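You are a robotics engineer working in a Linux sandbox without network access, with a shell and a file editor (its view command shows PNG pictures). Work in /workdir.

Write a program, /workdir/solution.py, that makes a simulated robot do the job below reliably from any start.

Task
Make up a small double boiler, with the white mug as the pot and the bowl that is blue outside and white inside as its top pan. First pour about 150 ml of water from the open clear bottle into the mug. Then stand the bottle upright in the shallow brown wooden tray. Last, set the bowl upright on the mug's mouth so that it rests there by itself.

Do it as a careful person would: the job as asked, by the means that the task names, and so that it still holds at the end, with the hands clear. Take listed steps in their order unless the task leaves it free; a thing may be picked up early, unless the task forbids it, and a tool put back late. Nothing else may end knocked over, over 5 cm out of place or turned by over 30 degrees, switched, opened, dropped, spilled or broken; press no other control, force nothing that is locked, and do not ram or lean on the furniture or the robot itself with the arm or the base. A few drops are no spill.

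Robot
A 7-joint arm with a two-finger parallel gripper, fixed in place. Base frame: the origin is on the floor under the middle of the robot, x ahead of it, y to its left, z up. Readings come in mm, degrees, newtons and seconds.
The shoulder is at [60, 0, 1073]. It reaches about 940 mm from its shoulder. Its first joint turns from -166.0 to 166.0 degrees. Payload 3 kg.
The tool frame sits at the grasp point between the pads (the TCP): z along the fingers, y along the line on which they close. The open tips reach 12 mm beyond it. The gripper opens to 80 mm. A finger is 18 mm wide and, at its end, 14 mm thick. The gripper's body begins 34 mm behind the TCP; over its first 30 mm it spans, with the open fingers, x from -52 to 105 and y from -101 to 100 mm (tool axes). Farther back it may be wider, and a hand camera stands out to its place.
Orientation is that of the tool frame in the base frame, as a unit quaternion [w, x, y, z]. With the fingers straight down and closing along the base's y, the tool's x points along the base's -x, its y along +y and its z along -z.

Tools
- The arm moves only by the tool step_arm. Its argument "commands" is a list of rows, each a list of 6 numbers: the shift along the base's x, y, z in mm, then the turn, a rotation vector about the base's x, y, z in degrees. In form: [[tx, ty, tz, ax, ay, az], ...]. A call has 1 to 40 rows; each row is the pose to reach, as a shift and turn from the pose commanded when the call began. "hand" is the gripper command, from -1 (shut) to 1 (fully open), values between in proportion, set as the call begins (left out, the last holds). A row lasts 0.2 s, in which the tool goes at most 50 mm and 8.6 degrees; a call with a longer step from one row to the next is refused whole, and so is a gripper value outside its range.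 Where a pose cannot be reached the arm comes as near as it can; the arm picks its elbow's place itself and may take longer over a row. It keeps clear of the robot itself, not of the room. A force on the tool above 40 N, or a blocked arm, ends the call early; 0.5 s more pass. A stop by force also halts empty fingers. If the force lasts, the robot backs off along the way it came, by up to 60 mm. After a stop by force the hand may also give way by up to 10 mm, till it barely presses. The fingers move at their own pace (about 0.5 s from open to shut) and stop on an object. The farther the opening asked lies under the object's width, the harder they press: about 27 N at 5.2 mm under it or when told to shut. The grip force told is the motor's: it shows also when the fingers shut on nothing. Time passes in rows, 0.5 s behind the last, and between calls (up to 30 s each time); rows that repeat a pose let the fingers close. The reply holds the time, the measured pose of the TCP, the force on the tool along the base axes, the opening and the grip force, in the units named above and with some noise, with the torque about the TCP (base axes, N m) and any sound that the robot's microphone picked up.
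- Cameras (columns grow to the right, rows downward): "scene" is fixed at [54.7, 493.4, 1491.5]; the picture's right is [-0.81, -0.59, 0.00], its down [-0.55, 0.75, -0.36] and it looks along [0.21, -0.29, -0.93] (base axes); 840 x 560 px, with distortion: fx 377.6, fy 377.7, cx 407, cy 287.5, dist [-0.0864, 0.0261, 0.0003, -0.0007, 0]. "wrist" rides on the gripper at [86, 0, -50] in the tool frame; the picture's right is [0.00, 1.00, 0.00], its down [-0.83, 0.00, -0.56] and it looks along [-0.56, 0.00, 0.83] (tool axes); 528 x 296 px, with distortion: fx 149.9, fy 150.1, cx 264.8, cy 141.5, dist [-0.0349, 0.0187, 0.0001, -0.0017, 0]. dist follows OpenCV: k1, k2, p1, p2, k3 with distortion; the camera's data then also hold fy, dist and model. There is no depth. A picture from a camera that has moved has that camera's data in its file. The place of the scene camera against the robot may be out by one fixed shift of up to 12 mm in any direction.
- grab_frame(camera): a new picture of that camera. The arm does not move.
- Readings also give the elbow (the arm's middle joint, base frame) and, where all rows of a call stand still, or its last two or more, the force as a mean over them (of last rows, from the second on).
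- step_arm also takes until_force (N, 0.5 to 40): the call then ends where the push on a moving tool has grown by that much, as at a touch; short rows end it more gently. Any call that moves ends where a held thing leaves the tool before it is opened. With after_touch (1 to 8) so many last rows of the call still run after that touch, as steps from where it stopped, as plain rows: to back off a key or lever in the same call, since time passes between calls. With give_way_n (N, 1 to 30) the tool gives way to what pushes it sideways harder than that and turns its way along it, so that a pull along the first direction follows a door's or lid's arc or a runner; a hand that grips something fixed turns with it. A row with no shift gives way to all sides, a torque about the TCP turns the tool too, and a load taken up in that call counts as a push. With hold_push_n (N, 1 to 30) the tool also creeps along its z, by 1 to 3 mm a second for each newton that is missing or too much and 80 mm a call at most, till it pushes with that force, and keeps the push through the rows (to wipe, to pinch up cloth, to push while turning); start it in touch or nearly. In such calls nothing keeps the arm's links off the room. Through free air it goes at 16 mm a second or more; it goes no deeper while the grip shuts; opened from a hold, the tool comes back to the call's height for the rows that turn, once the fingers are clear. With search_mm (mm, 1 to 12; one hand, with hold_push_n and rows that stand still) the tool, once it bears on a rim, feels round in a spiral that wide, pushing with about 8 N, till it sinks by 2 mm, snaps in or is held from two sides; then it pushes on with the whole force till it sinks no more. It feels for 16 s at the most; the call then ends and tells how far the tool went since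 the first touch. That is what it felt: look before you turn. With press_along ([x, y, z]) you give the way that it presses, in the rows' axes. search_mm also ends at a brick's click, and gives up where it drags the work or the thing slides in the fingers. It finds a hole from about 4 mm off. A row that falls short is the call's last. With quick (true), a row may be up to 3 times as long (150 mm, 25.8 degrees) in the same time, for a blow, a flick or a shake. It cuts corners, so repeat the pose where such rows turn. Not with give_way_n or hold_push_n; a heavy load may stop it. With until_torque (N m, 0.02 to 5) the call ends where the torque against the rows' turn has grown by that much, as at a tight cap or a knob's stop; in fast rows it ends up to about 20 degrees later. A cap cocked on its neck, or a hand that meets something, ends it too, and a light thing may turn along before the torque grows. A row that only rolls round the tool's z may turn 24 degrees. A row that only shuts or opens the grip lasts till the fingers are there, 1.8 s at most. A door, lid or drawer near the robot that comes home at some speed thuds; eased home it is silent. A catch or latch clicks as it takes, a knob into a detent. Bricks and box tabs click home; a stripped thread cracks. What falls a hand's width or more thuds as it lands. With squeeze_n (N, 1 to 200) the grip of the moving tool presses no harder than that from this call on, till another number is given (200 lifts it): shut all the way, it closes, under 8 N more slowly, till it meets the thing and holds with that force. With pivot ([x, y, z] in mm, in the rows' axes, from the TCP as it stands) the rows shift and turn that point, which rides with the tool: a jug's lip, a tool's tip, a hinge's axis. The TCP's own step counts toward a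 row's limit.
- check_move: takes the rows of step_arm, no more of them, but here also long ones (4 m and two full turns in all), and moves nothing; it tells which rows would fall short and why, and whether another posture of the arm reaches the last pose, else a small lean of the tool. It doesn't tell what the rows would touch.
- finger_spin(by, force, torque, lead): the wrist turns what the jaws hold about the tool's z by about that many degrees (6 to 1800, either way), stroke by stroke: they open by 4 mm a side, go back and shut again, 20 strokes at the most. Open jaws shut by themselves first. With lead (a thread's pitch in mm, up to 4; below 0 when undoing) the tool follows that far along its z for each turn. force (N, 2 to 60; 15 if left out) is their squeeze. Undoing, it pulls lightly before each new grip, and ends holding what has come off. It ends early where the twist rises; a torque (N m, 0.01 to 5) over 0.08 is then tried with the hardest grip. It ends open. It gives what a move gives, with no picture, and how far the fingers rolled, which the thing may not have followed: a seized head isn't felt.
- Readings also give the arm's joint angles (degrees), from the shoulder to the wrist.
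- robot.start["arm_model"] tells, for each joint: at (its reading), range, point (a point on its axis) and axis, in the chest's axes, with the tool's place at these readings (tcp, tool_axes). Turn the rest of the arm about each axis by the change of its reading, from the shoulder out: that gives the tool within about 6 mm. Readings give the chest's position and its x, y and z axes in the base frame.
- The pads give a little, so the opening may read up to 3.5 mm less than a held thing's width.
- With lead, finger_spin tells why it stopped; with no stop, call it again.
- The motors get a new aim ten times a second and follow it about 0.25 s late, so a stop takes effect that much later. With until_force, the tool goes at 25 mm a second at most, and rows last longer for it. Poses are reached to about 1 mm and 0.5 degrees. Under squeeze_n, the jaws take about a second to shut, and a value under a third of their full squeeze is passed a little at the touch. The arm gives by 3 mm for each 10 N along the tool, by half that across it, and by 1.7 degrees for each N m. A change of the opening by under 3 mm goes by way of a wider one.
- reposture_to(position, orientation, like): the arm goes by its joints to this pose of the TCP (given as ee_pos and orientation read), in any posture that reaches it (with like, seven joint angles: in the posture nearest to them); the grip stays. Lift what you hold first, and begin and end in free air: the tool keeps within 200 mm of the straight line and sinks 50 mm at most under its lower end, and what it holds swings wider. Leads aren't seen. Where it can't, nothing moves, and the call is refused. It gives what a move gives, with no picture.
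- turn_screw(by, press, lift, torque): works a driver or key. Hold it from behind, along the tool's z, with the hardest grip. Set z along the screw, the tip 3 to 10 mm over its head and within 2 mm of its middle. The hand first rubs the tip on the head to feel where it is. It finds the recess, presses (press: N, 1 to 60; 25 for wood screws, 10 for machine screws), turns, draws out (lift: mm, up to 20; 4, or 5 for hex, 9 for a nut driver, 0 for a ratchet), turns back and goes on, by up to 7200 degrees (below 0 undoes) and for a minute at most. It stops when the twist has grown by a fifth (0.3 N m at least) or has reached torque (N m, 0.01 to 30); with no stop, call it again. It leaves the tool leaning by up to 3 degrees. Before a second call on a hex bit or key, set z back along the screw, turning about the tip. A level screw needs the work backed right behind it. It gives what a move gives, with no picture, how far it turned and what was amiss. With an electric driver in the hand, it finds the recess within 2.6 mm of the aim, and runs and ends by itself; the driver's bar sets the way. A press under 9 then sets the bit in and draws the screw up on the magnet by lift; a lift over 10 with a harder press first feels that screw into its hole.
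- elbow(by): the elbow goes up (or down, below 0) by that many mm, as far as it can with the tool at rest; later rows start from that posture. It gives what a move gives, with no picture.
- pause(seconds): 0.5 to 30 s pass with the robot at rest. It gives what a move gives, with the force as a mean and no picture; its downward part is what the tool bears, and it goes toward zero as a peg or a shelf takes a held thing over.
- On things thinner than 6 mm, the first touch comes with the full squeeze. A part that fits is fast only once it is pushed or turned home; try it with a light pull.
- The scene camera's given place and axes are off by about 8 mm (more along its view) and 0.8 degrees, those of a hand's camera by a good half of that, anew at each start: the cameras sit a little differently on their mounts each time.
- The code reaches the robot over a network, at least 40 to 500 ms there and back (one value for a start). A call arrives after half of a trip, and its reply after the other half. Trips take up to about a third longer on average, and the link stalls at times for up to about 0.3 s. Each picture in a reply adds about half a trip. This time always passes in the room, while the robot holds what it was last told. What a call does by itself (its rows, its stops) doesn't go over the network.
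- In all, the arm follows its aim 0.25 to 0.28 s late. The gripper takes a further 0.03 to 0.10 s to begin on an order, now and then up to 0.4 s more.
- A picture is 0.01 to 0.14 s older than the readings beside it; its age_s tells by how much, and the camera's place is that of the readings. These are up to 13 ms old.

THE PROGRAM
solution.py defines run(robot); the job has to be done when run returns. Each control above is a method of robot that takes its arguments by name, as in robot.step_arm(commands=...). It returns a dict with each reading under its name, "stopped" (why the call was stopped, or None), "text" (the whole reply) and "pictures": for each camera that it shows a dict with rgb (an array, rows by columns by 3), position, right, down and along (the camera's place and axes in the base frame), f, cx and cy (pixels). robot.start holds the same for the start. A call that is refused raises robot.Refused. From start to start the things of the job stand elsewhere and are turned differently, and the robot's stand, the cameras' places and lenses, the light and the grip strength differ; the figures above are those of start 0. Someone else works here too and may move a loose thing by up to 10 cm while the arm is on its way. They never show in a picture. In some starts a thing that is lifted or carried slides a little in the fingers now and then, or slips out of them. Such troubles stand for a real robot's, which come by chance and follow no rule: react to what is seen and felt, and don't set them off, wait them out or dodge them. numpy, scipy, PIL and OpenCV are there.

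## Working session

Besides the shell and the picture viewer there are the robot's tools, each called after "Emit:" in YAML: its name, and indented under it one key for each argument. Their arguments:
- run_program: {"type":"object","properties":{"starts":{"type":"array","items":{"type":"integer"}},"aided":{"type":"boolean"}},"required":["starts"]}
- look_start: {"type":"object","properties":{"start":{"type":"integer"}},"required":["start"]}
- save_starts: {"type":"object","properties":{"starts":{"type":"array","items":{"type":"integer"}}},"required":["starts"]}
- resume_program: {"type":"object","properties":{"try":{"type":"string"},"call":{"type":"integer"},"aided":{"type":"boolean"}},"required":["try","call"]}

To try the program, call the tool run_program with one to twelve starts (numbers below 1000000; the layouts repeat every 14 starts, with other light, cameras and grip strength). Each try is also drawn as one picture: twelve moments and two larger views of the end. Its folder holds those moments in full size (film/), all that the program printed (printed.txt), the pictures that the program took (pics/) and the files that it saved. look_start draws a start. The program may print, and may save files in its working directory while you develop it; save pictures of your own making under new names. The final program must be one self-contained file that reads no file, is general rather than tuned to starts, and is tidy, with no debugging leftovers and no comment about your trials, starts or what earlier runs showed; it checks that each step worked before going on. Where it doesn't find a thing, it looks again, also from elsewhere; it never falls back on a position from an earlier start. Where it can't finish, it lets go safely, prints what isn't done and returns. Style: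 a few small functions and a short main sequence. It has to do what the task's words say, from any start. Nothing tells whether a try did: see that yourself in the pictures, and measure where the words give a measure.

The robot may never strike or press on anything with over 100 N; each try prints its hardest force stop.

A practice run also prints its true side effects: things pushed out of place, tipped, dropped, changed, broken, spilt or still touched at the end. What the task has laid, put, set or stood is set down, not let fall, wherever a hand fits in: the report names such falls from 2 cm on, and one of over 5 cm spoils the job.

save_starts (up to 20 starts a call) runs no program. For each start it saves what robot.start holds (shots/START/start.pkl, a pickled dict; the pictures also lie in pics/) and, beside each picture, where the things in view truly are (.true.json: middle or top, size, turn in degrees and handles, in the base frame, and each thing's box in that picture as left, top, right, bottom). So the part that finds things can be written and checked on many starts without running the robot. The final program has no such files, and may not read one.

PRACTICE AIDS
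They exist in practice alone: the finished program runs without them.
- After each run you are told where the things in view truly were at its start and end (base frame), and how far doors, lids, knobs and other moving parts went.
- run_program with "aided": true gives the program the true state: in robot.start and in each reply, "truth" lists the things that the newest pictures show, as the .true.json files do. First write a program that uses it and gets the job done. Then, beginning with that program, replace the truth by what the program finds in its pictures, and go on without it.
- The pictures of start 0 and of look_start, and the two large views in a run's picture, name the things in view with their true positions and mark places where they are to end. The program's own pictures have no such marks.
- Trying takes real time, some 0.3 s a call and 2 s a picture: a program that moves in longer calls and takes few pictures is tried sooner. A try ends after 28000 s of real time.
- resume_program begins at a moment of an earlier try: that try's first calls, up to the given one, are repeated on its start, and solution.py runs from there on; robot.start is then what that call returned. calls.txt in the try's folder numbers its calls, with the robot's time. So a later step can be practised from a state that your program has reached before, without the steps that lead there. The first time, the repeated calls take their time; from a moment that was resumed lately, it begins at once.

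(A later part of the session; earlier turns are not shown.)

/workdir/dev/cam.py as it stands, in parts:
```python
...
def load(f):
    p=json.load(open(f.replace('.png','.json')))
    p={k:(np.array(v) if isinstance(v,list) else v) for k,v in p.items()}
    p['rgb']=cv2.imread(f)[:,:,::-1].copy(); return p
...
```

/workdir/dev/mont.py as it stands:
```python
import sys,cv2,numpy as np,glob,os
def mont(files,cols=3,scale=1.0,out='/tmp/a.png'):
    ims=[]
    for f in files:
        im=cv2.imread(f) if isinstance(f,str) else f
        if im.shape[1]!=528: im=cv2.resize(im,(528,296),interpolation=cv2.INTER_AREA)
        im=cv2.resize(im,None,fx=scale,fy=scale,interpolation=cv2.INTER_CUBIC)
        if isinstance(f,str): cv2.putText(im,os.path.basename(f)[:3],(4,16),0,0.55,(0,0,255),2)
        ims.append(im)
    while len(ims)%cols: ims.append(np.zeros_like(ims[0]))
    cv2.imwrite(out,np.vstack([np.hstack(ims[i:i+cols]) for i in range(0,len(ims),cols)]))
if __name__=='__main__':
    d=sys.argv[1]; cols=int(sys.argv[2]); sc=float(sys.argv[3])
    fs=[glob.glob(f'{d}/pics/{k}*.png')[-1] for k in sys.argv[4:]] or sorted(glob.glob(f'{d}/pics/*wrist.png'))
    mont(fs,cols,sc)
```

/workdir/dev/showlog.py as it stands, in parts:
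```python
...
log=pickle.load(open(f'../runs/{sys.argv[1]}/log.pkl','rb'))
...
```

```bash
cd /workdir; cat dev/showlog.py dev/cam.py; python dev/showlog.py 008_start3 ; python - <<'E'
import pickle
L=pickle.load(open('/workdir/runs/008_start3/log.pkl','rb'))
for i,l in enumerate(L): print(i,l['tag'],end='; ')
print(L[0]['pic'].keys())
E
```

```text
import pickle,sys,cv2
from mont import mont
log=pickle.load(open(f'../runs/{sys.argv[1]}/log.pkl','rb'))
if len(sys.argv)==2: print([(i,e['tag']) for i,e in enumerate(log)]); sys.exit()
ims=[]
for i in map(int,sys.argv[3:]):
    e=log[i]; im=cv2.resize(e['pic']['rgb'][:,:,::-1].copy(),(528,296)); cv2.putText(im,f"{i} {e['tag']}",(4,290),0,0.55,(0,0,255),2); ims.append(im)
mont(ims,int(sys.argv[2]))
import numpy as np, cv2, json
def load(f):
    p=json.load(open(f.replace('.png','.json')))
    p={k:(np.array(v) if isinstance(v,list) else v) for k,v in p.items()}
    p['rgb']=cv2.imread(f)[:,:,::-1].copy(); return p
def project(p,X):
    c=(np.asarray(X,float)-p['position'])@np.array([p['right'],p['down'],p['along']]).T
    x,y=c[...,0]/c[...,2],c[...,1]/c[...,2]; r2=x*x+y*y; k1,k2,p1,p2,k3=p['dist']
    g=1+k1*r2+k2*r2*r2+k3*r2**3
    return np.stack([p['cx']+p['f']*(x*g+2*p1*x*y+p2*(r2+2*x*x)),p['cy']+p['fy']*(y*g+p1*(r2+2*y*y)+2*p2*x*y)],-1)
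def circ(c,r,z,n=90):
    a=np.linspace(0,2*np.pi,n); return np.c_[c[0]+r*np.cos(a),c[1]+r*np.sin(a),z+0*a]
def overlay(p,curves,size=520,pad=8,draw=True):
    uv=[project(p,c) for c in curves]; al=np.vstack(uv); lo=al.min(0)-pad; hi=al.max(0)+pad
    s=size/(hi-lo).max(); mid=(lo+hi)/2
    Mx=np.array([[s,0,size/2-s*mid[0]],[0,s,size/2-s*mid[1]]])
    im=cv2.warpAffine(p['rgb'][:,:,::-1],Mx,(size,size),flags=cv2.INTER_CUBIC)
    if draw:
      for u in uv:
        for x in (u-mid)*s+size/2: cv2.circle(im,tuple(int(round(v)) for v in x),1,(0,0,255),-1)
    return im
0 survey; 1 survey; 2 survey; 3 survey; 4 above bottle; 5 hover; 6 near; 7 close; 8 shut; 9 up; 10 pour0; 11 pour45; 12 pour60; 13 pourend; 14 upright; 15 tray side; 16 tray over; 17 tray low; 18 loose; 19 released; 20 stood; 21 stood high; 22 above bowl; 23 bowl hover; 24 bowl near; 25 bowl shut; 26 bowl lifted; 27 bowl up; 28 over mug; 29 over mug low; 30 contact; 31 released; 32 done; 33 done high; dict_keys(['position', 'right', 'down', 'along', 'f', 'cx', 'cy', 'fy', 'dist', 'model', 'age_s', 'rgb'])Traceback (most recent call last):
  File "/workdir/dev/showlog.py", line 3, in <module>
    log=pickle.load(open(f'../runs/{sys.argv[1]}/log.pkl','rb'))
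                    ~~~~^^^^^^^^^^^^^^^^^^^^^^^^^^^^^^^^^^^^^^^
FileNotFoundError: [Errno 2] No such file or directory: '../runs/008_start3/log.pkl'
```

```bash
cd /workdir/dev; python showlog.py 008_start3 3 0 1 2 3 4 5 6 7 8 10 11 12 15 16 17 20 21 22
```

```text
(no output)
```

View /tmp/a.png

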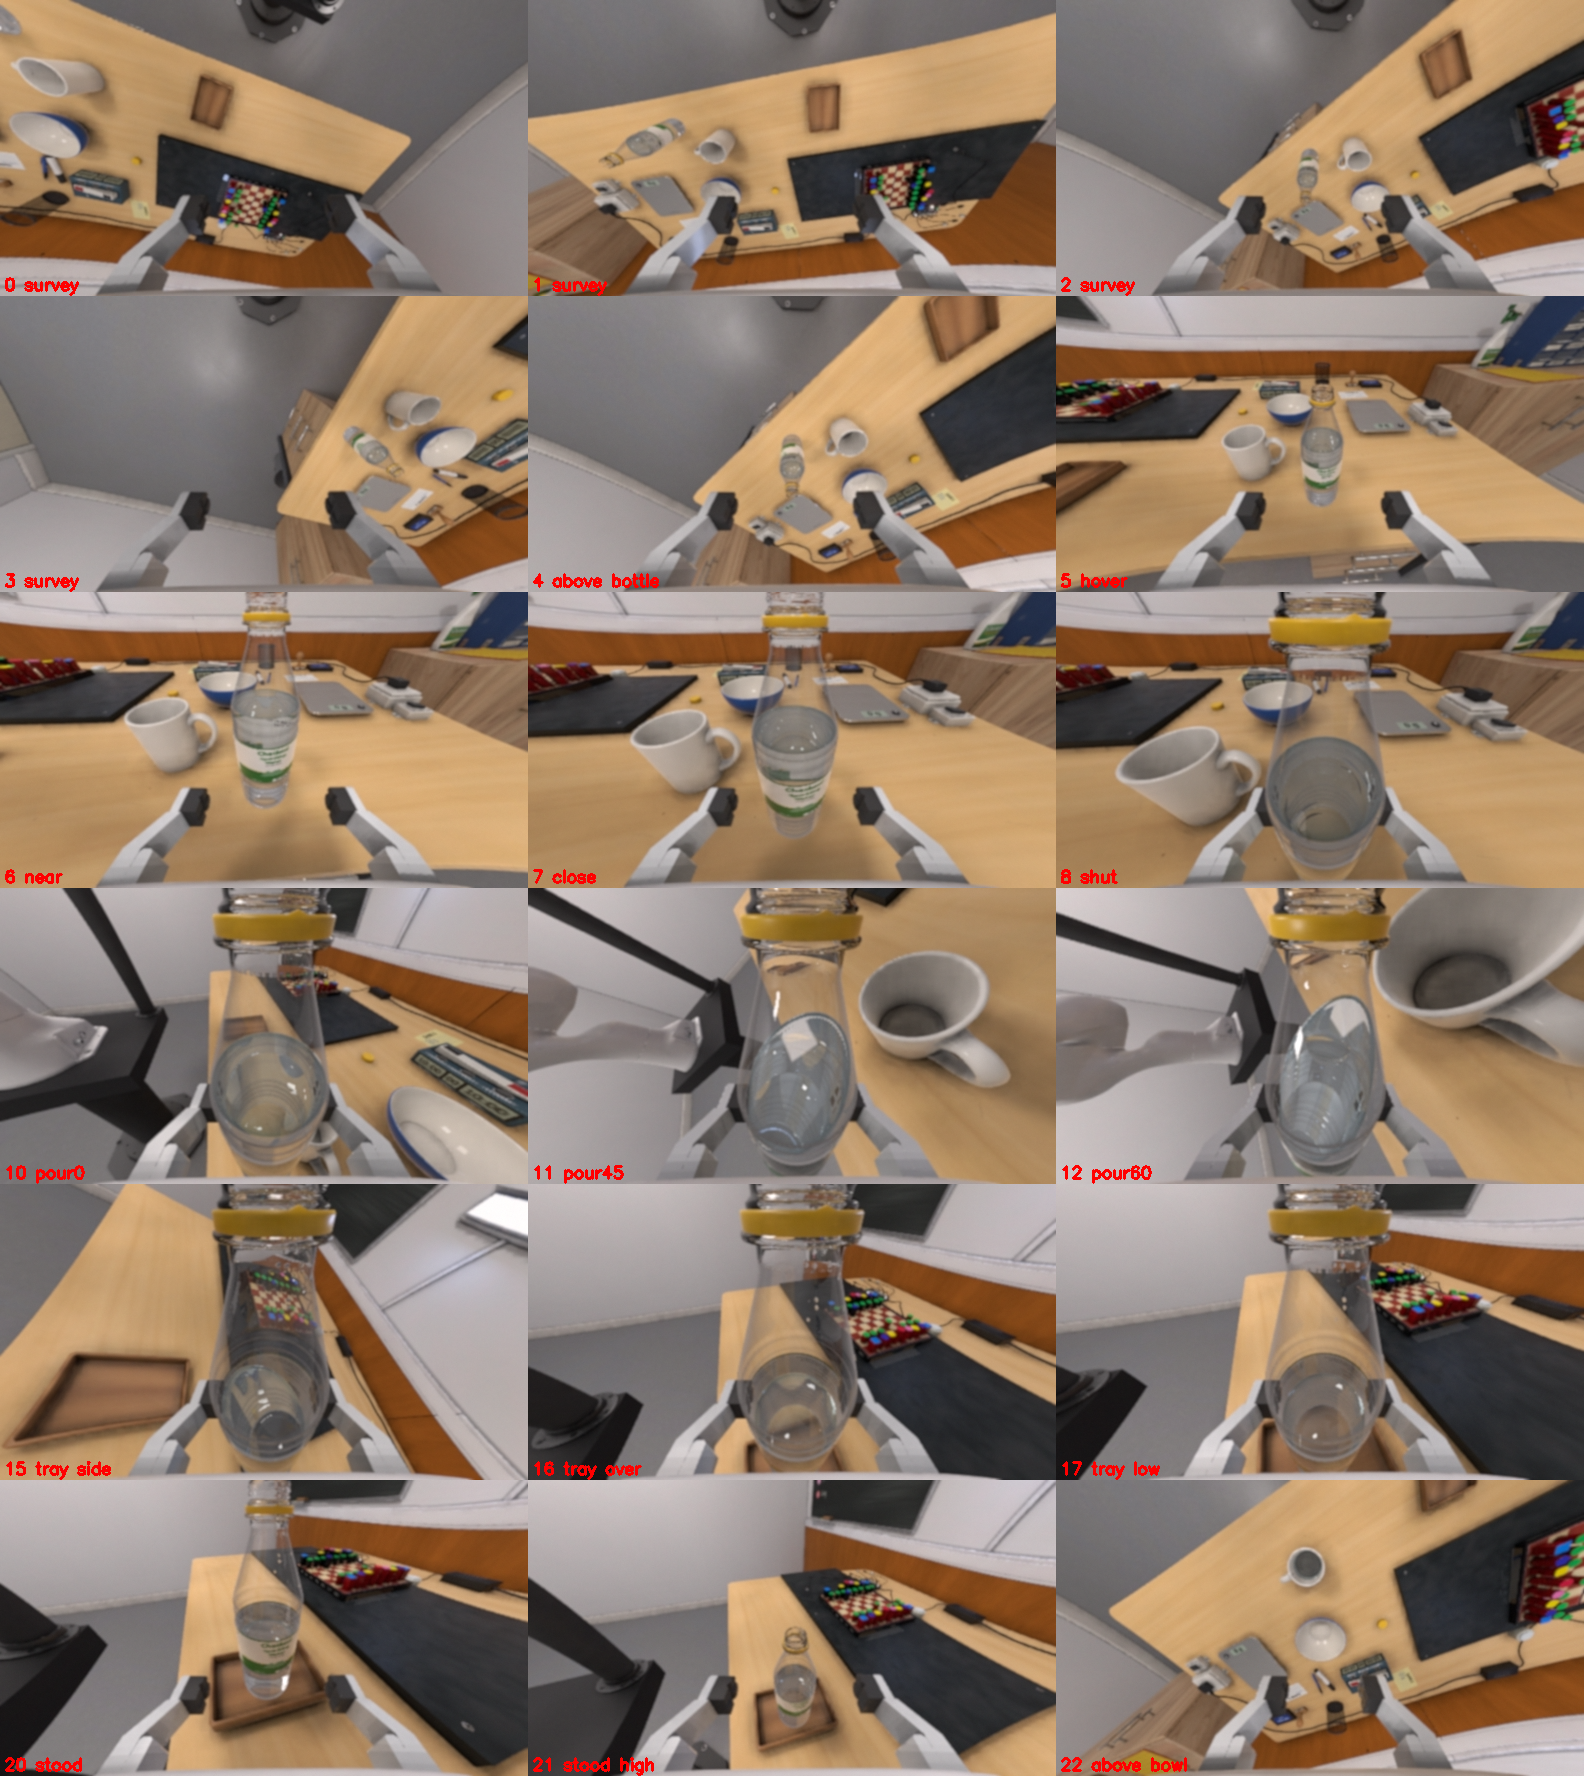

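```bash
cd /workdir/dev; cat mont.py; cat > multi.py <<'E'
import pickle,sys,cv2,glob
from mont import mont
tags=sys.argv[1].split(',')
ims=[]
for f in sorted(glob.glob('../runs/*/log.pkl')):
    log=pickle.load(open(f,'rb'))
    es=[]
    for t in tags:
        n=0
        if '#' in t: t,n=t.split('#'); n=int(n)
        c=[e for e in log if e['tag']==t]
        if len(c)>max(n,0): es.append(c[n])
    if len(es)<len(tags): continue
    for e in es:
        im=cv2.resize(e['pic']['rgb'][:,:,::-1].copy(),(528,296)); cv2.putText(im,f"{f[8:-8]} {e['tag']}",(4,290),0,0.55,(0,0,255),2); ims.append(im)
mont(ims,len(tags))
E
python multi.py 'survey#2,hover,tray side'
```

```text
import sys,cv2,numpy as np,glob,os
def mont(files,cols=3,scale=1.0,out='/tmp/a.png'):
    ims=[]
    for f in files:
        im=cv2.imread(f) if isinstance(f,str) else f
        if im.shape[1]!=528: im=cv2.resize(im,(528,296),interpolation=cv2.INTER_AREA)
        im=cv2.resize(im,None,fx=scale,fy=scale,interpolation=cv2.INTER_CUBIC)
        if isinstance(f,str): cv2.putText(im,os.path.basename(f)[:3],(4,16),0,0.55,(0,0,255),2)
        ims.append(im)
    while len(ims)%cols: ims.append(np.zeros_like(ims[0]))
    cv2.imwrite(out,np.vstack([np.hstack(ims[i:i+cols]) for i in range(0,len(ims),cols)]))
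if __name__=='__main__':
    d=sys.argv[1]; cols=int(sys.argv[2]); sc=float(sys.argv[3])
    fs=[glob.glob(f'{d}/pics/{k}*.png')[-1] for k in sys.argv[4:]] or sorted(glob.glob(f'{d}/pics/*wrist.png'))
    mont(fs,cols,sc)
```

View /tmp/a.png

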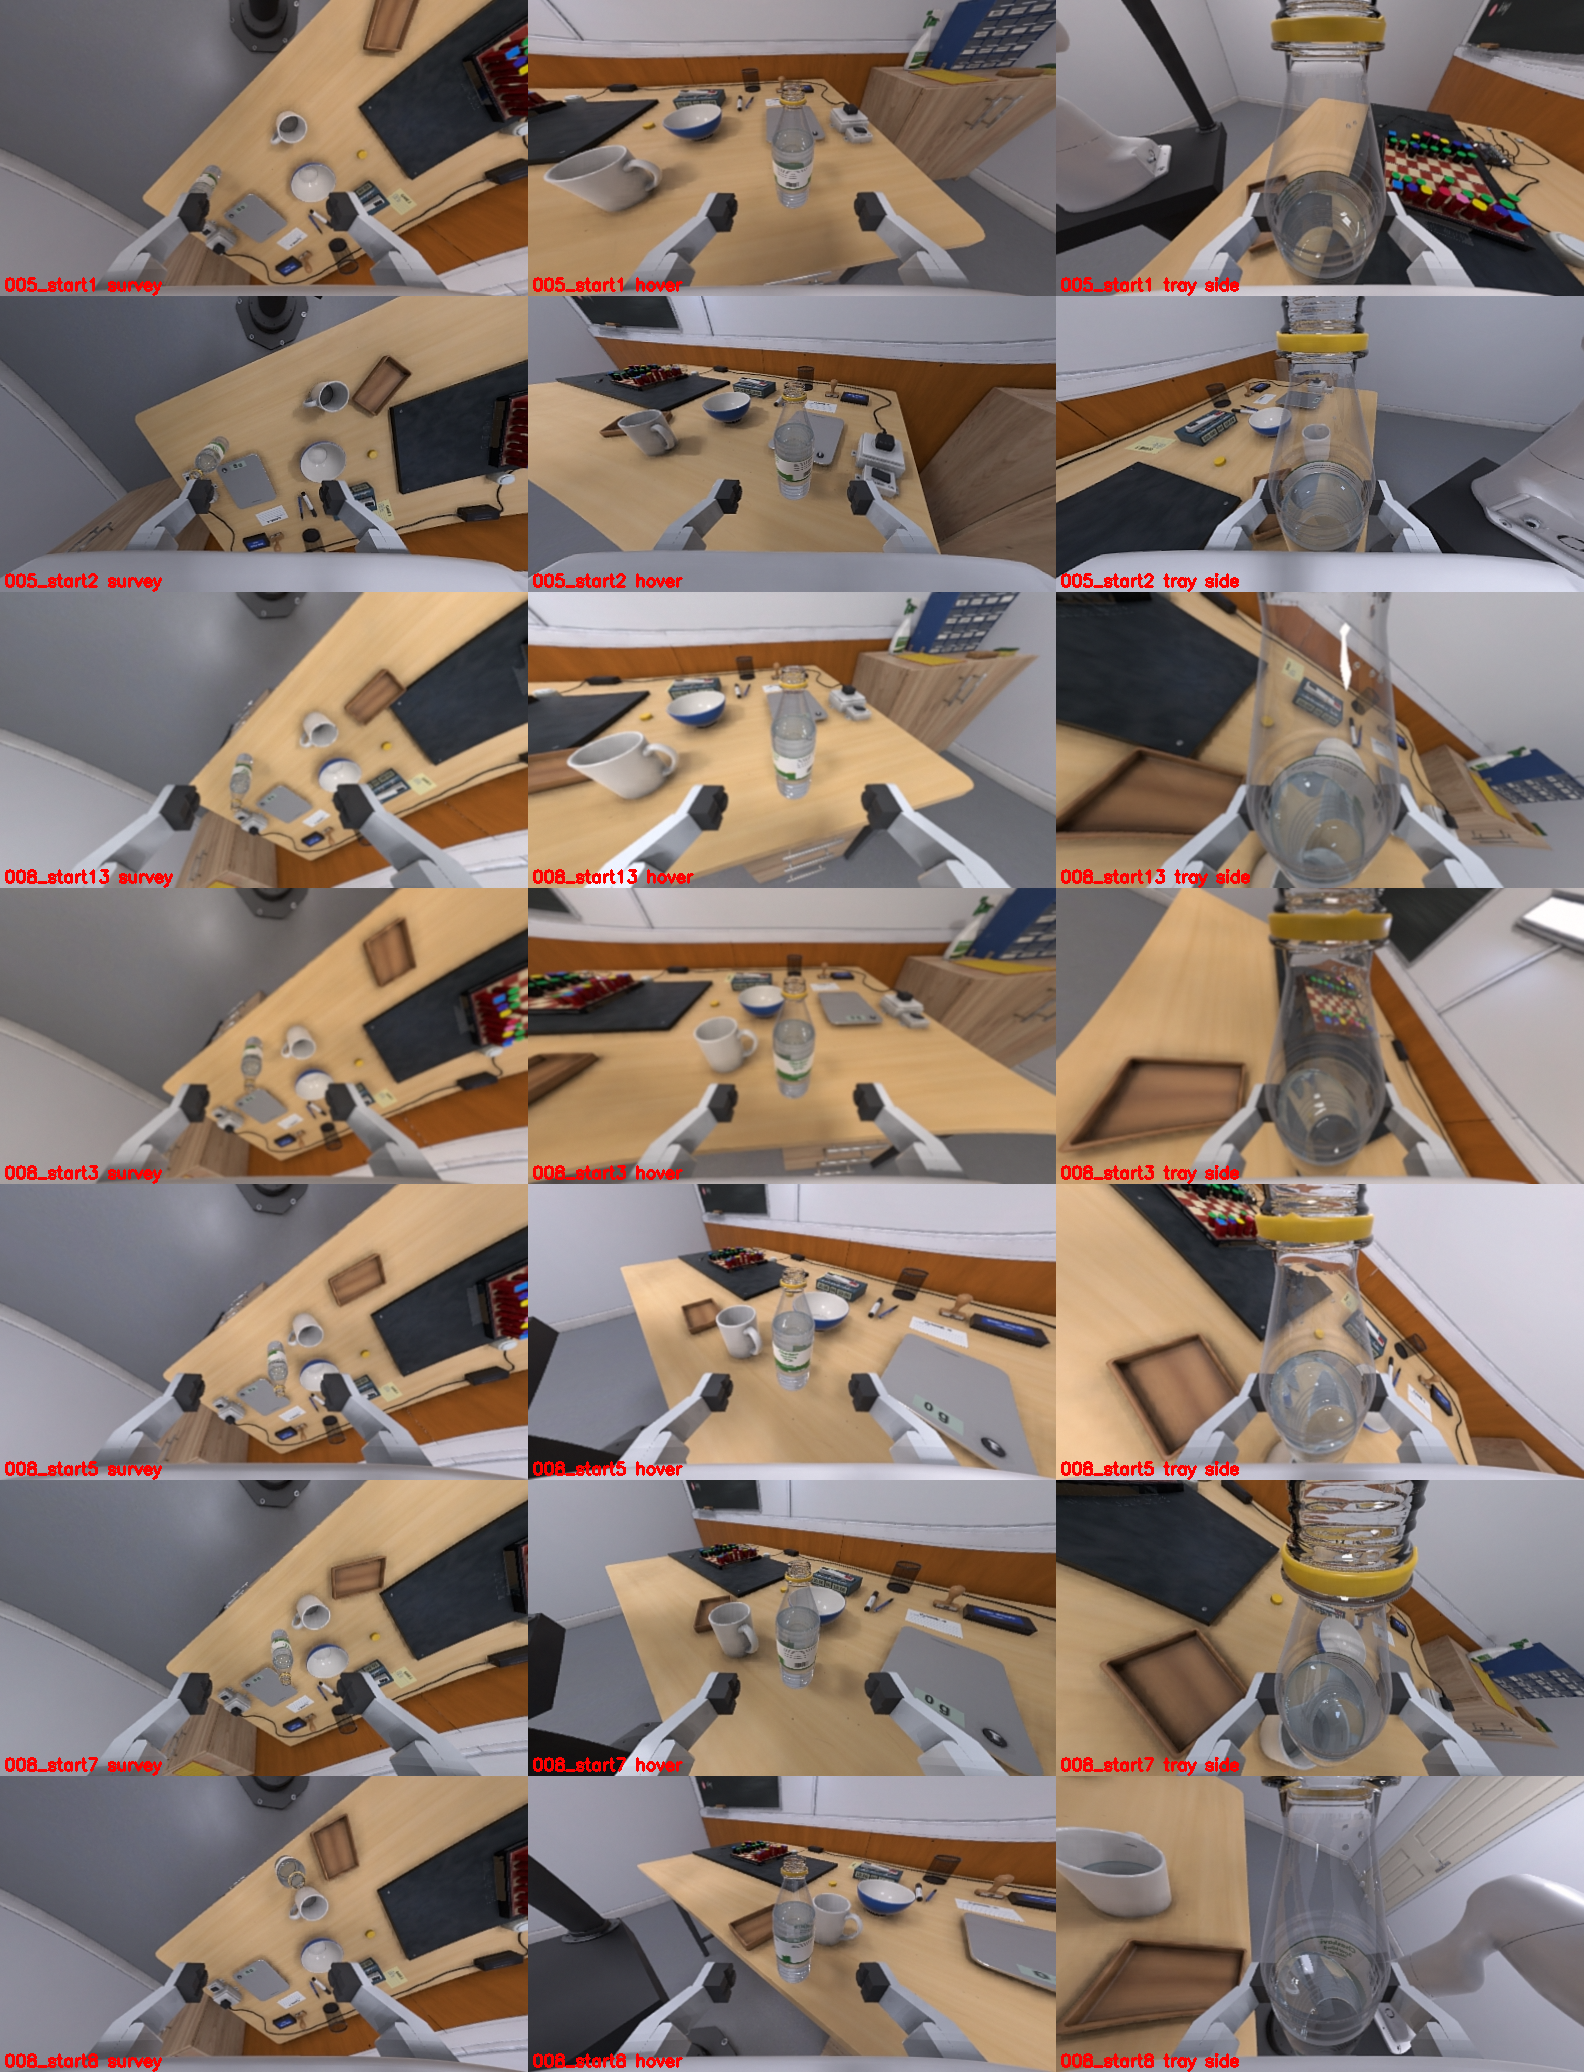

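```bash
cd /workdir/dev; cat > mounts.py <<'E'
import pickle,numpy as np,glob
from scipy.spatial.transform import Rotation
np.set_printoptions(precision=3,suppress=True,linewidth=200)
for s in range(14):
    st=pickle.load(open(f'../shots/{s}/start.pkl','rb'))
    w,x,y,z=st['orientation']; R=Rotation.from_quat([x,y,z,w]).as_matrix(); p=st['pictures']['wrist']
    a=R.T@p['along']; r=R.T@p['right']
    print(s,np.round(R.T@(np.array(p['position'])-st['ee_pos']),1),'pitch',round(np.degrees(np.arctan2(-a[0],a[2])),1),'yaw',round(np.degrees(a[1]),1),r,p['f'],p['fy'],p['cx'],p['cy'],p['dist'],p['rgb'].shape)
E
python mounts.py; python multi.py 'bowl hover,over mug,done'
```

```text
0 [ 85.8  -0.2 -50.4] pitch 34.2 yaw -0.1 [-0.001  1.     0.001] 149.9 150.1 264.8 141.5 [-0.035  0.019  0.    -0.002  0.   ] (296, 528, 3)
1 [ 86.1   1.  -50.9] pitch 34.1 yaw 0.0 [-0.  1. -0.] 149.9 150.1 264.8 141.5 [-0.035  0.019  0.    -0.002  0.   ] (296, 528, 3)
2 [ 86.   -0.2 -50.6] pitch 34.3 yaw 0.0 [ 0.     1.    -0.001] 149.9 150.1 264.8 141.5 [-0.035  0.019  0.    -0.002  0.   ] (296, 528, 3)
3 [ 85.7  -0.3 -50.7] pitch 34.2 yaw -0.0 [0.001 1.    0.001] 149.9 150.1 264.8 141.5 [-0.035  0.019  0.    -0.002  0.   ] (296, 528, 3)
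4 [ 85.9  -0.2 -50.7] pitch 34.2 yaw 0.0 [ 0.001  1.    -0.   ] 149.9 150.1 264.8 141.5 [-0.035  0.019  0.    -0.002  0.   ] (296, 528, 3)
5 [ 86.3  -0.7 -50.8] pitch 34.3 yaw -0.0 [-0.001  1.     0.   ] 149.9 150.1 264.8 141.5 [-0.035  0.019  0.    -0.002  0.   ] (296, 528, 3)
6 [ 86.4   0.5 -50.9] pitch 34.1 yaw 0.0 [0.001 1.    0.   ] 149.9 150.1 264.8 141.5 [-0.035  0.019  0.    -0.002  0.   ] (296, 528, 3)
7 [ 85.8   0.6 -50.9] pitch 34.2 yaw -0.1 [-0.001  1.     0.002] 149.9 150.1 264.8 141.5 [-0.035  0.019  0.    -0.002  0.   ] (296, 528, 3)
8 [ 86.8  -0.4 -50.9] pitch 34.2 yaw 0.0 [-0.001  1.    -0.002] 149.9 150.1 264.8 141.5 [-0.035  0.019  0.    -0.002  0.   ] (296, 528, 3)
9 [ 85.9  -0.2 -50.5] pitch 34.2 yaw 0.1 [ 0.002  1.    -0.   ] 149.9 150.1 264.8 141.5 [-0.035  0.019  0.    -0.002  0.   ] (296, 528, 3)
10 [ 86.3   0.6 -50.8] pitch 34.1 yaw 0.1 [ 0.     1.    -0.001] 149.9 150.1 264.8 141.5 [-0.035  0.019  0.    -0.002  0.   ] (296, 528, 3)
11 [ 86.   -0.6 -51. ] pitch 34.3 yaw -0.0 [-0.001  1.     0.001] 149.9 150.1 264.8 141.5 [-0.035  0.019  0.    -0.002  0.   ] (296, 528, 3)
12 [ 85.   -0.1 -50.1] pitch 34.1 yaw -0.1 [-0.001  1.     0.001] 149.9 150.1 264.8 141.5 [-0.035  0.019  0.    -0.002  0.   ] (296, 528, 3)
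13 [ 85.8   0.8 -51. ] pitch 34.2 yaw -0.0 [-0.001  1.    -0.001] 149.9 150.1 264.8 141.5 [-0.035  0.019  0.    -0.002  0.   ] (296, 528, 3)
```

View /tmp/a.png

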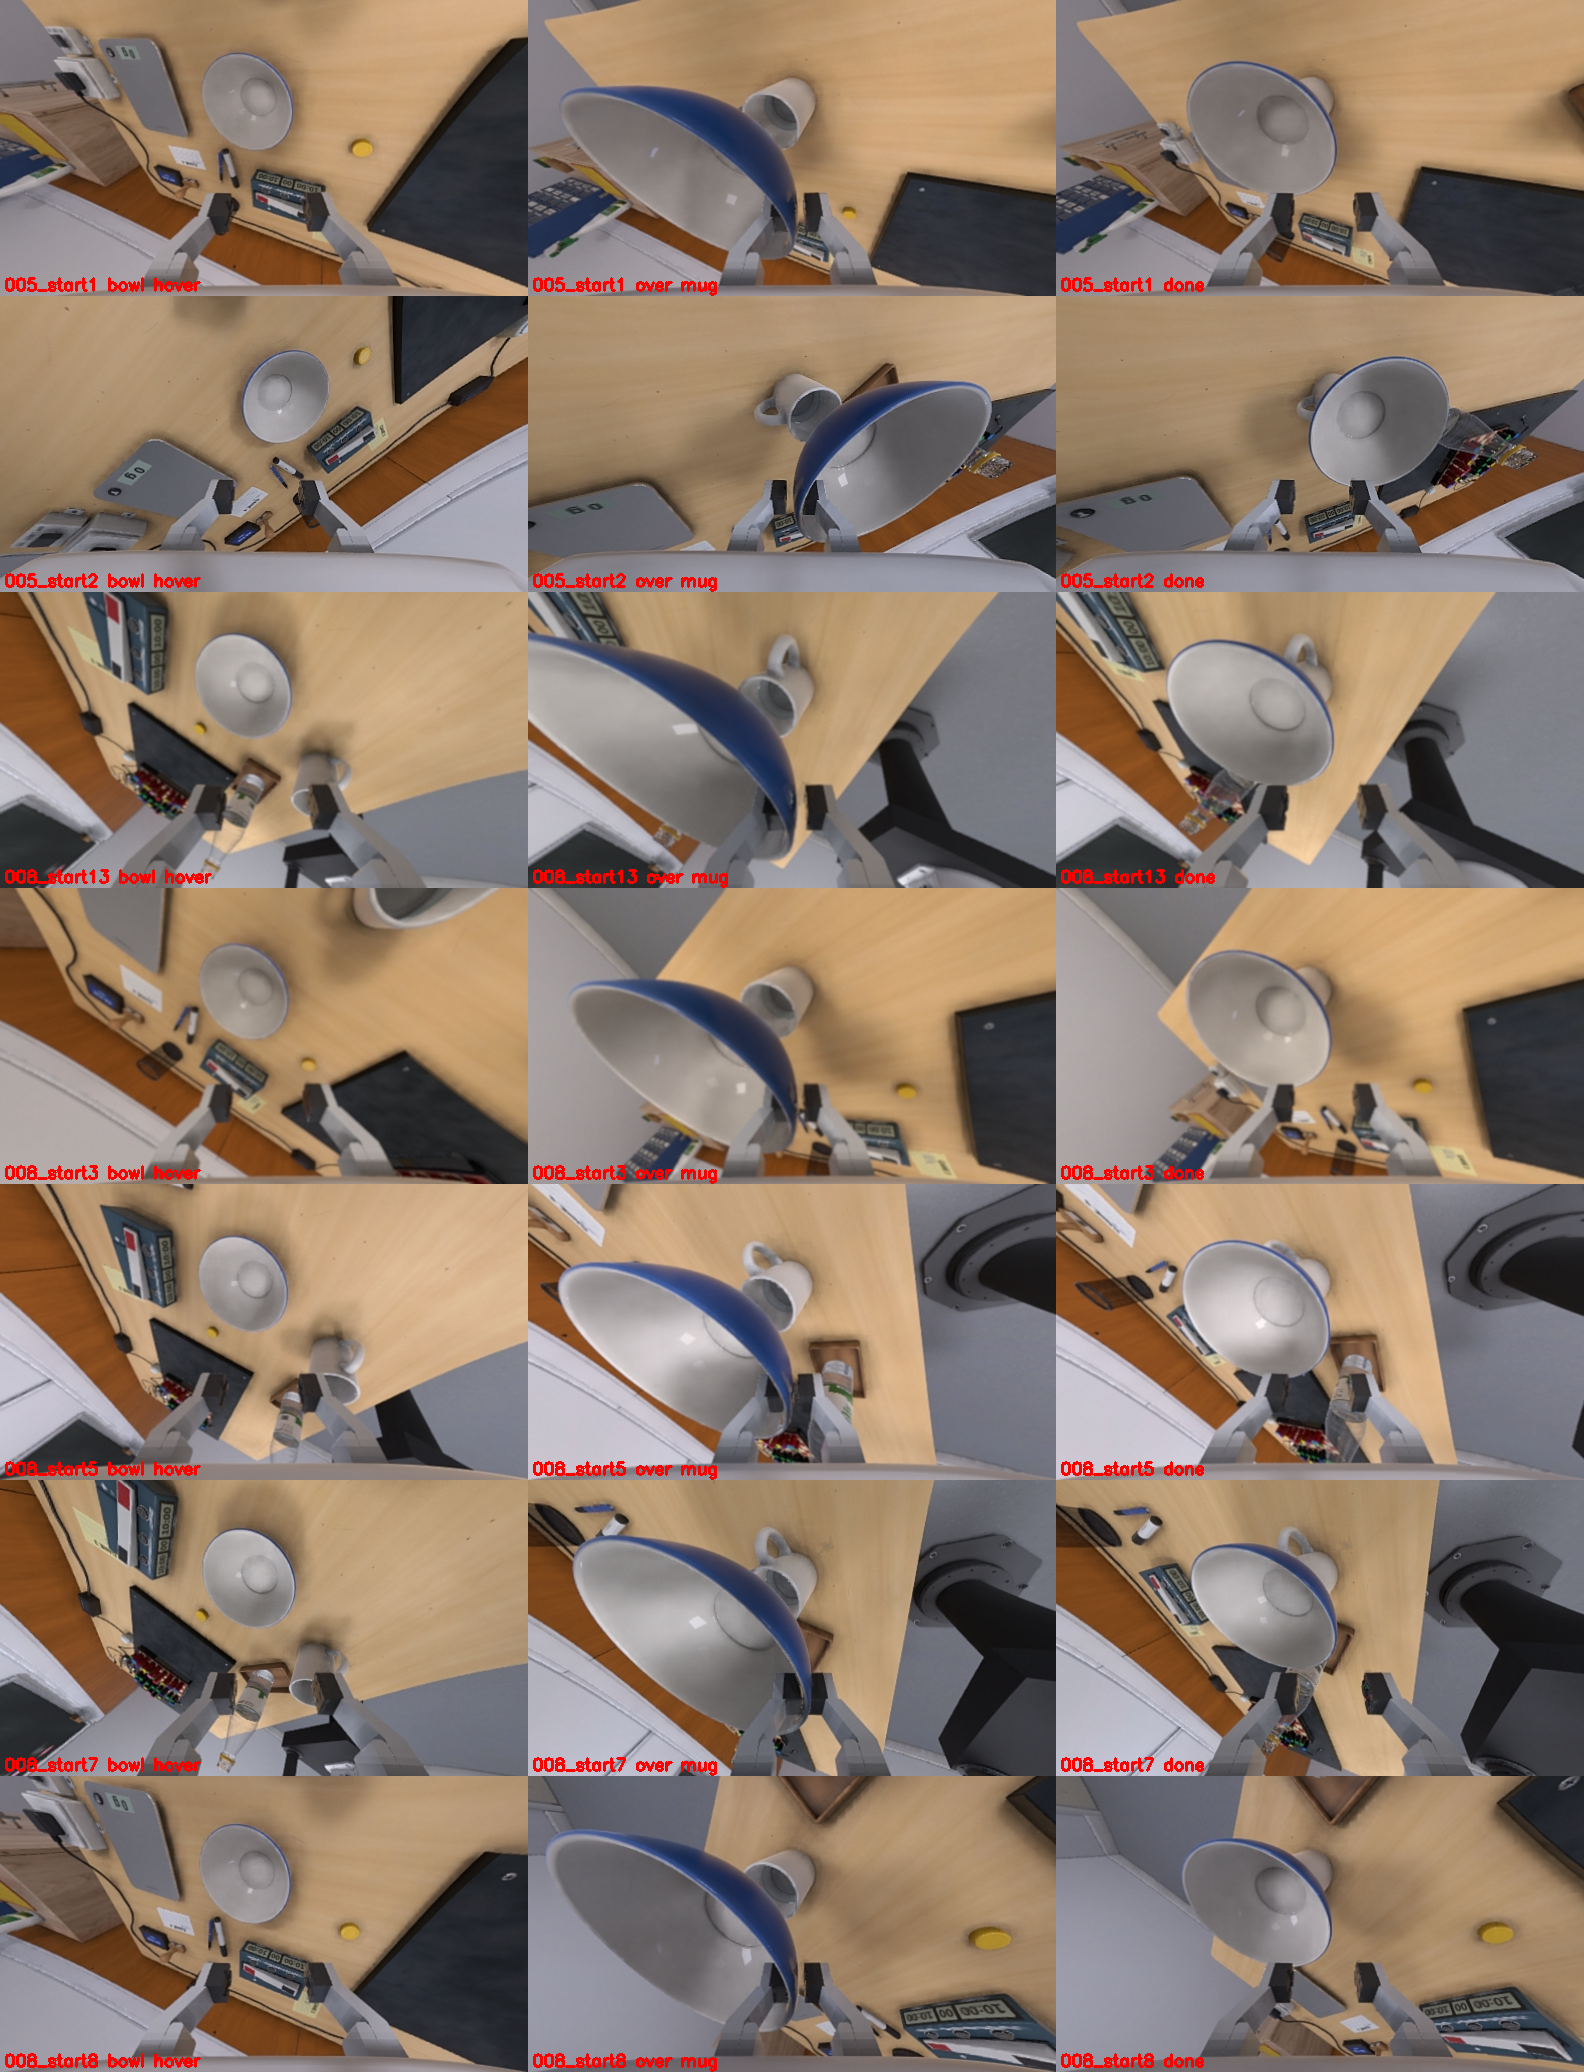

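```bash
cd /workdir/dev; python - <<'E'
import pickle,numpy as np
L=pickle.load(open('/workdir/runs/008_start3/log.pkl','rb'))
for k,v in L[4]['truth'].items(): print(v)
import json
print(json.load(open('/workdir/shots/3/pics/000_wrist.true.json')) if 1 else '')
E
cat > maxim.py <<'E'
import pickle,glob,cv2,numpy as np
ims=[]
for f in sorted(glob.glob('../runs/*/log.pkl')):
    log=pickle.load(open(f,'rb'))
    m=np.max([e['pic']['rgb'] for e in log if e['tag']=='survey'],0)
    ims.append(cv2.resize(m[160:296,130:400,::-1].copy(),None,fx=2.8,fy=2.8,interpolation=cv2.INTER_CUBIC))
cv2.imwrite('/tmp/a.png',np.vstack([np.hstack(ims[i:i+2]) for i in range(0,8,2)]))
E
python maxim.py
```

```text
{'name': 'water bottle', 'centre': [546.0, 507.0, 846.0], 'size': [64.0, 64.0, 213.0], 'yaw': 10.0, 'tilt': 0, 'foot_top_z': [740.0, 953.0]}
{'name': 'mug', 'centre': [418.0, 580.0, 787.0], 'size': [116.0, 78.0, 95.0], 'yaw': 0.0, 'tilt': 0, 'foot_top_z': [740.0, 835.0], 'handles': [[472.0, 580.0, 795.0]]}
{'name': 'piece tray', 'top': [48.0, 534.0, 745.0], 'size': [136.0, 86.0], 'yaw': 86.0}
{'name': 'bowl', 'centre': [470.0, 780.0, 774.0], 'size': [150.0, 148.0, 68.0], 'yaw': 0.0, 'tilt': 0, 'foot_top_z': [740.0, 808.0]}
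{'time_s': 0.0, 'things': [{'name': 'water bottle', 'centre': [546.0, 507.0, 846.0], 'size': [64.0, 64.0, 213.0], 'yaw': 10.0, 'tilt': 0, 'foot_top_z': [740.0, 953.0], 'box': [260, 159, 280, 221]}, {'name': 'mug', 'centre': [418.0, 580.0, 787.0], 'size': [116.0, 78.0, 95.0], 'yaw': 0.0, 'tilt': 0, 'foot_top_z': [740.0, 835.0], 'handles': [[472.0, 580.0, 795.0]], 'box': [280, 122, 311, 163]}, {'name': 'piece tray', 'top': [48.0, 534.0, 745.0], 'size': [136.0, 86.0], 'yaw': 86.0}, {'name': 'bowl', 'centre': [470.0, 780.0, 774.0], 'size': [150.0, 148.0, 68.0], 'yaw': 0.0, 'tilt': 0, 'foot_top_z': [740.0, 808.0], 'box': [329, 138, 378, 178]}, {'name': 'piece tray', 'centre': [48.0, 534.0, 751.0], 'size': [150.0, 100.0, 22.0], 'yaw': 86.0, 'tilt': 0, 'foot_top_z': [740.0, 762.0], 'box': [247, -44, 331, 16]}]}
```

View /tmp/a.png

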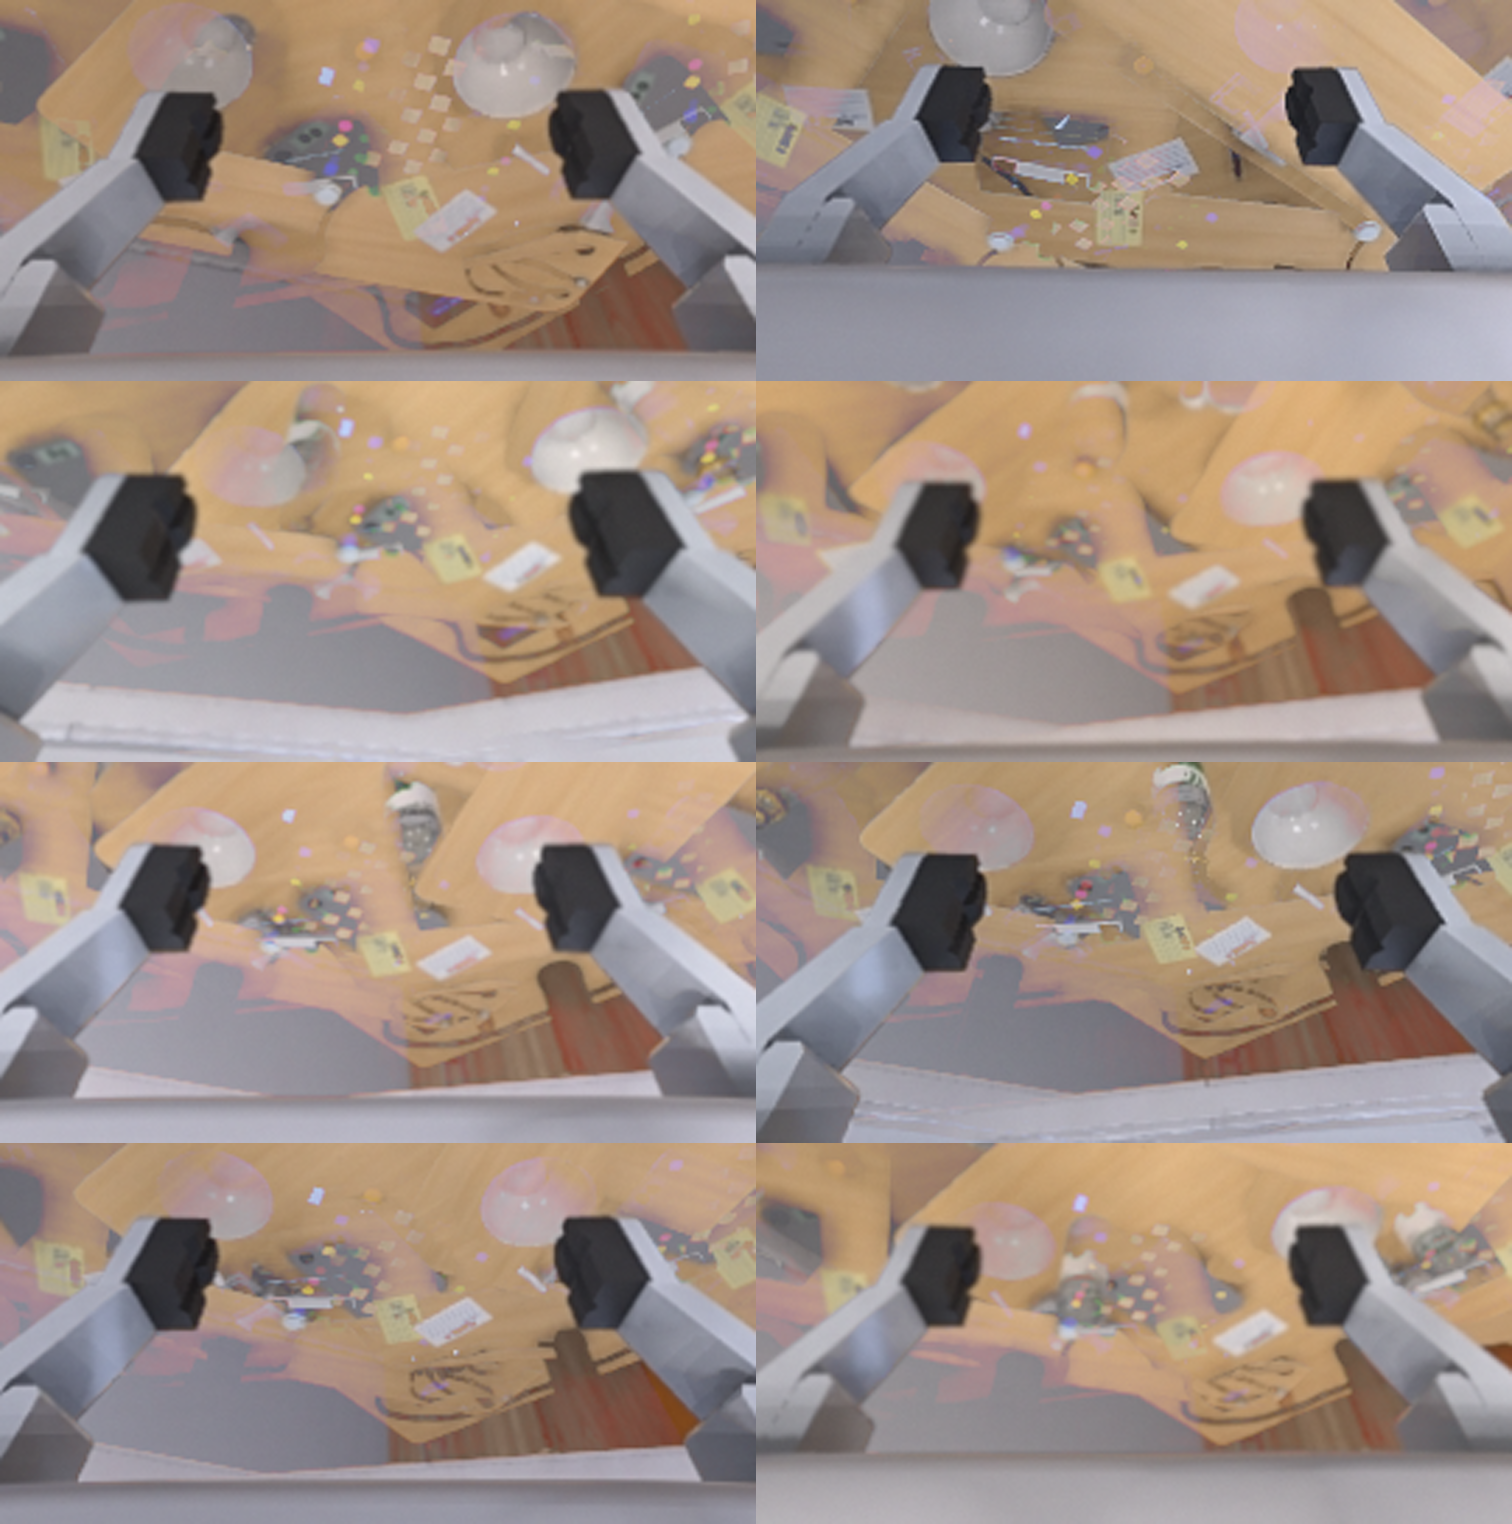

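```bash
cd /workdir/dev; cat > cols.py <<'E'
import pickle,glob,cv2,numpy as np
import sys
from mont import mont
np.set_printoptions(precision=2,suppress=True,linewidth=200)
ims=[]
for f in sorted(glob.glob('../runs/*/log.pkl')):
    log=pickle.load(open(f,'rb'))
    out=[]
    for e in log:
        if e['tag'] in('survey','hover','pour45','tray side','bowl hover','over mug'):
            x=cv2.GaussianBlur(e['pic']['rgb'].astype(np.float32),(0,0),0.7)+4
            lr=np.log(x[...,0]/x[...,1]); lb=np.log(x[...,1]/x[...,2])
            m=(lr>0.1)&(lr<0.3)&(lb>0.25)&(lb<0.7)&(x[...,1]>90)
            out.append(np.array([np.median(lr[m]),np.median(lb[m]),np.median(x[...,1][m])/100]))
    print(f[8:-8],*out)
# scatter
H=[]
for f in sorted(glob.glob('../runs/*/log.pkl')):
    log=pickle.load(open(f,'rb'))
    x=np.concatenate([cv2.GaussianBlur(e['pic']['rgb'].astype(np.float32),(0,0),0.7).reshape(-1,3) for e in log])+4
    lr=np.log(x[...,0]/x[...,1]); lb=np.log(x[...,1]/x[...,2])
    i=np.clip(((lr+0.7)*240).astype(int),0,379); j=np.clip(((lb+0.8)*200).astype(int),0,527)
    n=np.zeros((380,528)); np.add.at(n,(i,j),1); c=np.zeros((380,528,3)); np.add.at(c,(i,j),x)
    im=np.where(n[...,None]>6,c/np.maximum(n,1)[...,None],255).astype(np.uint8)[:,:,::-1].copy()
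    for v in np.arange(-0.6,0.9,0.2): cv2.line(im,(0,int((v+0.7)*240)),(527,int((v+0.7)*240)),(0,0,0) if abs(v)<.01 else (200,200,200),1)
    for v in np.arange(-0.8,1.9,0.2): cv2.line(im,(int((v+0.8)*200),0),(int((v+0.8)*200),379),(0,0,0) if abs(v)<.01 else (200,200,200),1)
    H.append(im)
H.append(H[0]*0)
cv2.imwrite('/tmp/a.png',np.vstack([np.hstack(H[i:i+3]) for i in range(0,9,3)]))
E
python cols.py
```

```text
005_start1 [0.21 0.3  1.43] [0.21 0.3  1.5 ] [0.21 0.3  1.48] [0.21 0.31 1.42] [0.22 0.31 1.41] [0.21 0.3  1.51] [0.21 0.28 1.52] [0.21 0.3  1.52] [0.21 0.3  1.43] [0.21 0.31 1.6 ]
005_start2 [0.18 0.27 1.36] [0.18 0.27 1.35] [0.18 0.27 1.31] [0.18 0.27 1.42] [0.18 0.27 1.31] [0.18 0.26 1.38] [0.18 0.26 1.4 ] [0.18 0.26 1.39] [0.18 0.26 1.4 ]
008_start13 [0.18 0.29 1.68] [0.18 0.29 1.73] [0.18 0.3  1.79] [0.19 0.31 1.57] [0.18 0.3  1.76] [0.19 0.3  1.36] [0.19 0.3  1.43] [0.18 0.28 1.64] [0.18 0.29 1.59]
008_start3 [0.22 0.35 1.55] [0.22 0.35 1.67] [0.22 0.35 1.63] [0.22 0.35 1.58] [0.22 0.36 1.51] [0.23 0.35 1.4 ] [0.22 0.34 1.6 ] [0.22 0.35 1.5 ] [0.22 0.35 1.62]
008_start5 [0.19 0.27 1.69] [0.19 0.26 1.75] [0.19 0.27 1.67] [0.19 0.27 1.57] [0.19 0.28 1.54] [0.19 0.28 1.52] [0.19 0.27 1.71] [0.19 0.27 1.55] [0.19 0.27 1.68]
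008_start7 [0.18 0.28 1.41] [0.17 0.28 1.59] [0.18 0.28 1.6 ] [0.18 0.29 1.38] [0.18 0.29 1.36] [0.18 0.28 1.27] [0.18 0.29 1.41] [0.17 0.27 1.58] [0.18 0.28 1.49]
008_start8 [0.19 0.27 1.4 ] [0.19 0.26 1.51] [0.19 0.27 1.52] [0.19 0.27 1.43] [0.19 0.26 1.52] [0.2  0.27 1.25] [0.19 0.27 1.42] [0.19 0.27 1.42] [0.19 0.27 1.37]
008_start9 [0.2  0.31 1.6 ] [0.2  0.31 1.58] [0.2  0.31 1.77] [0.21 0.32 1.58] [0.21 0.31 1.64]
```

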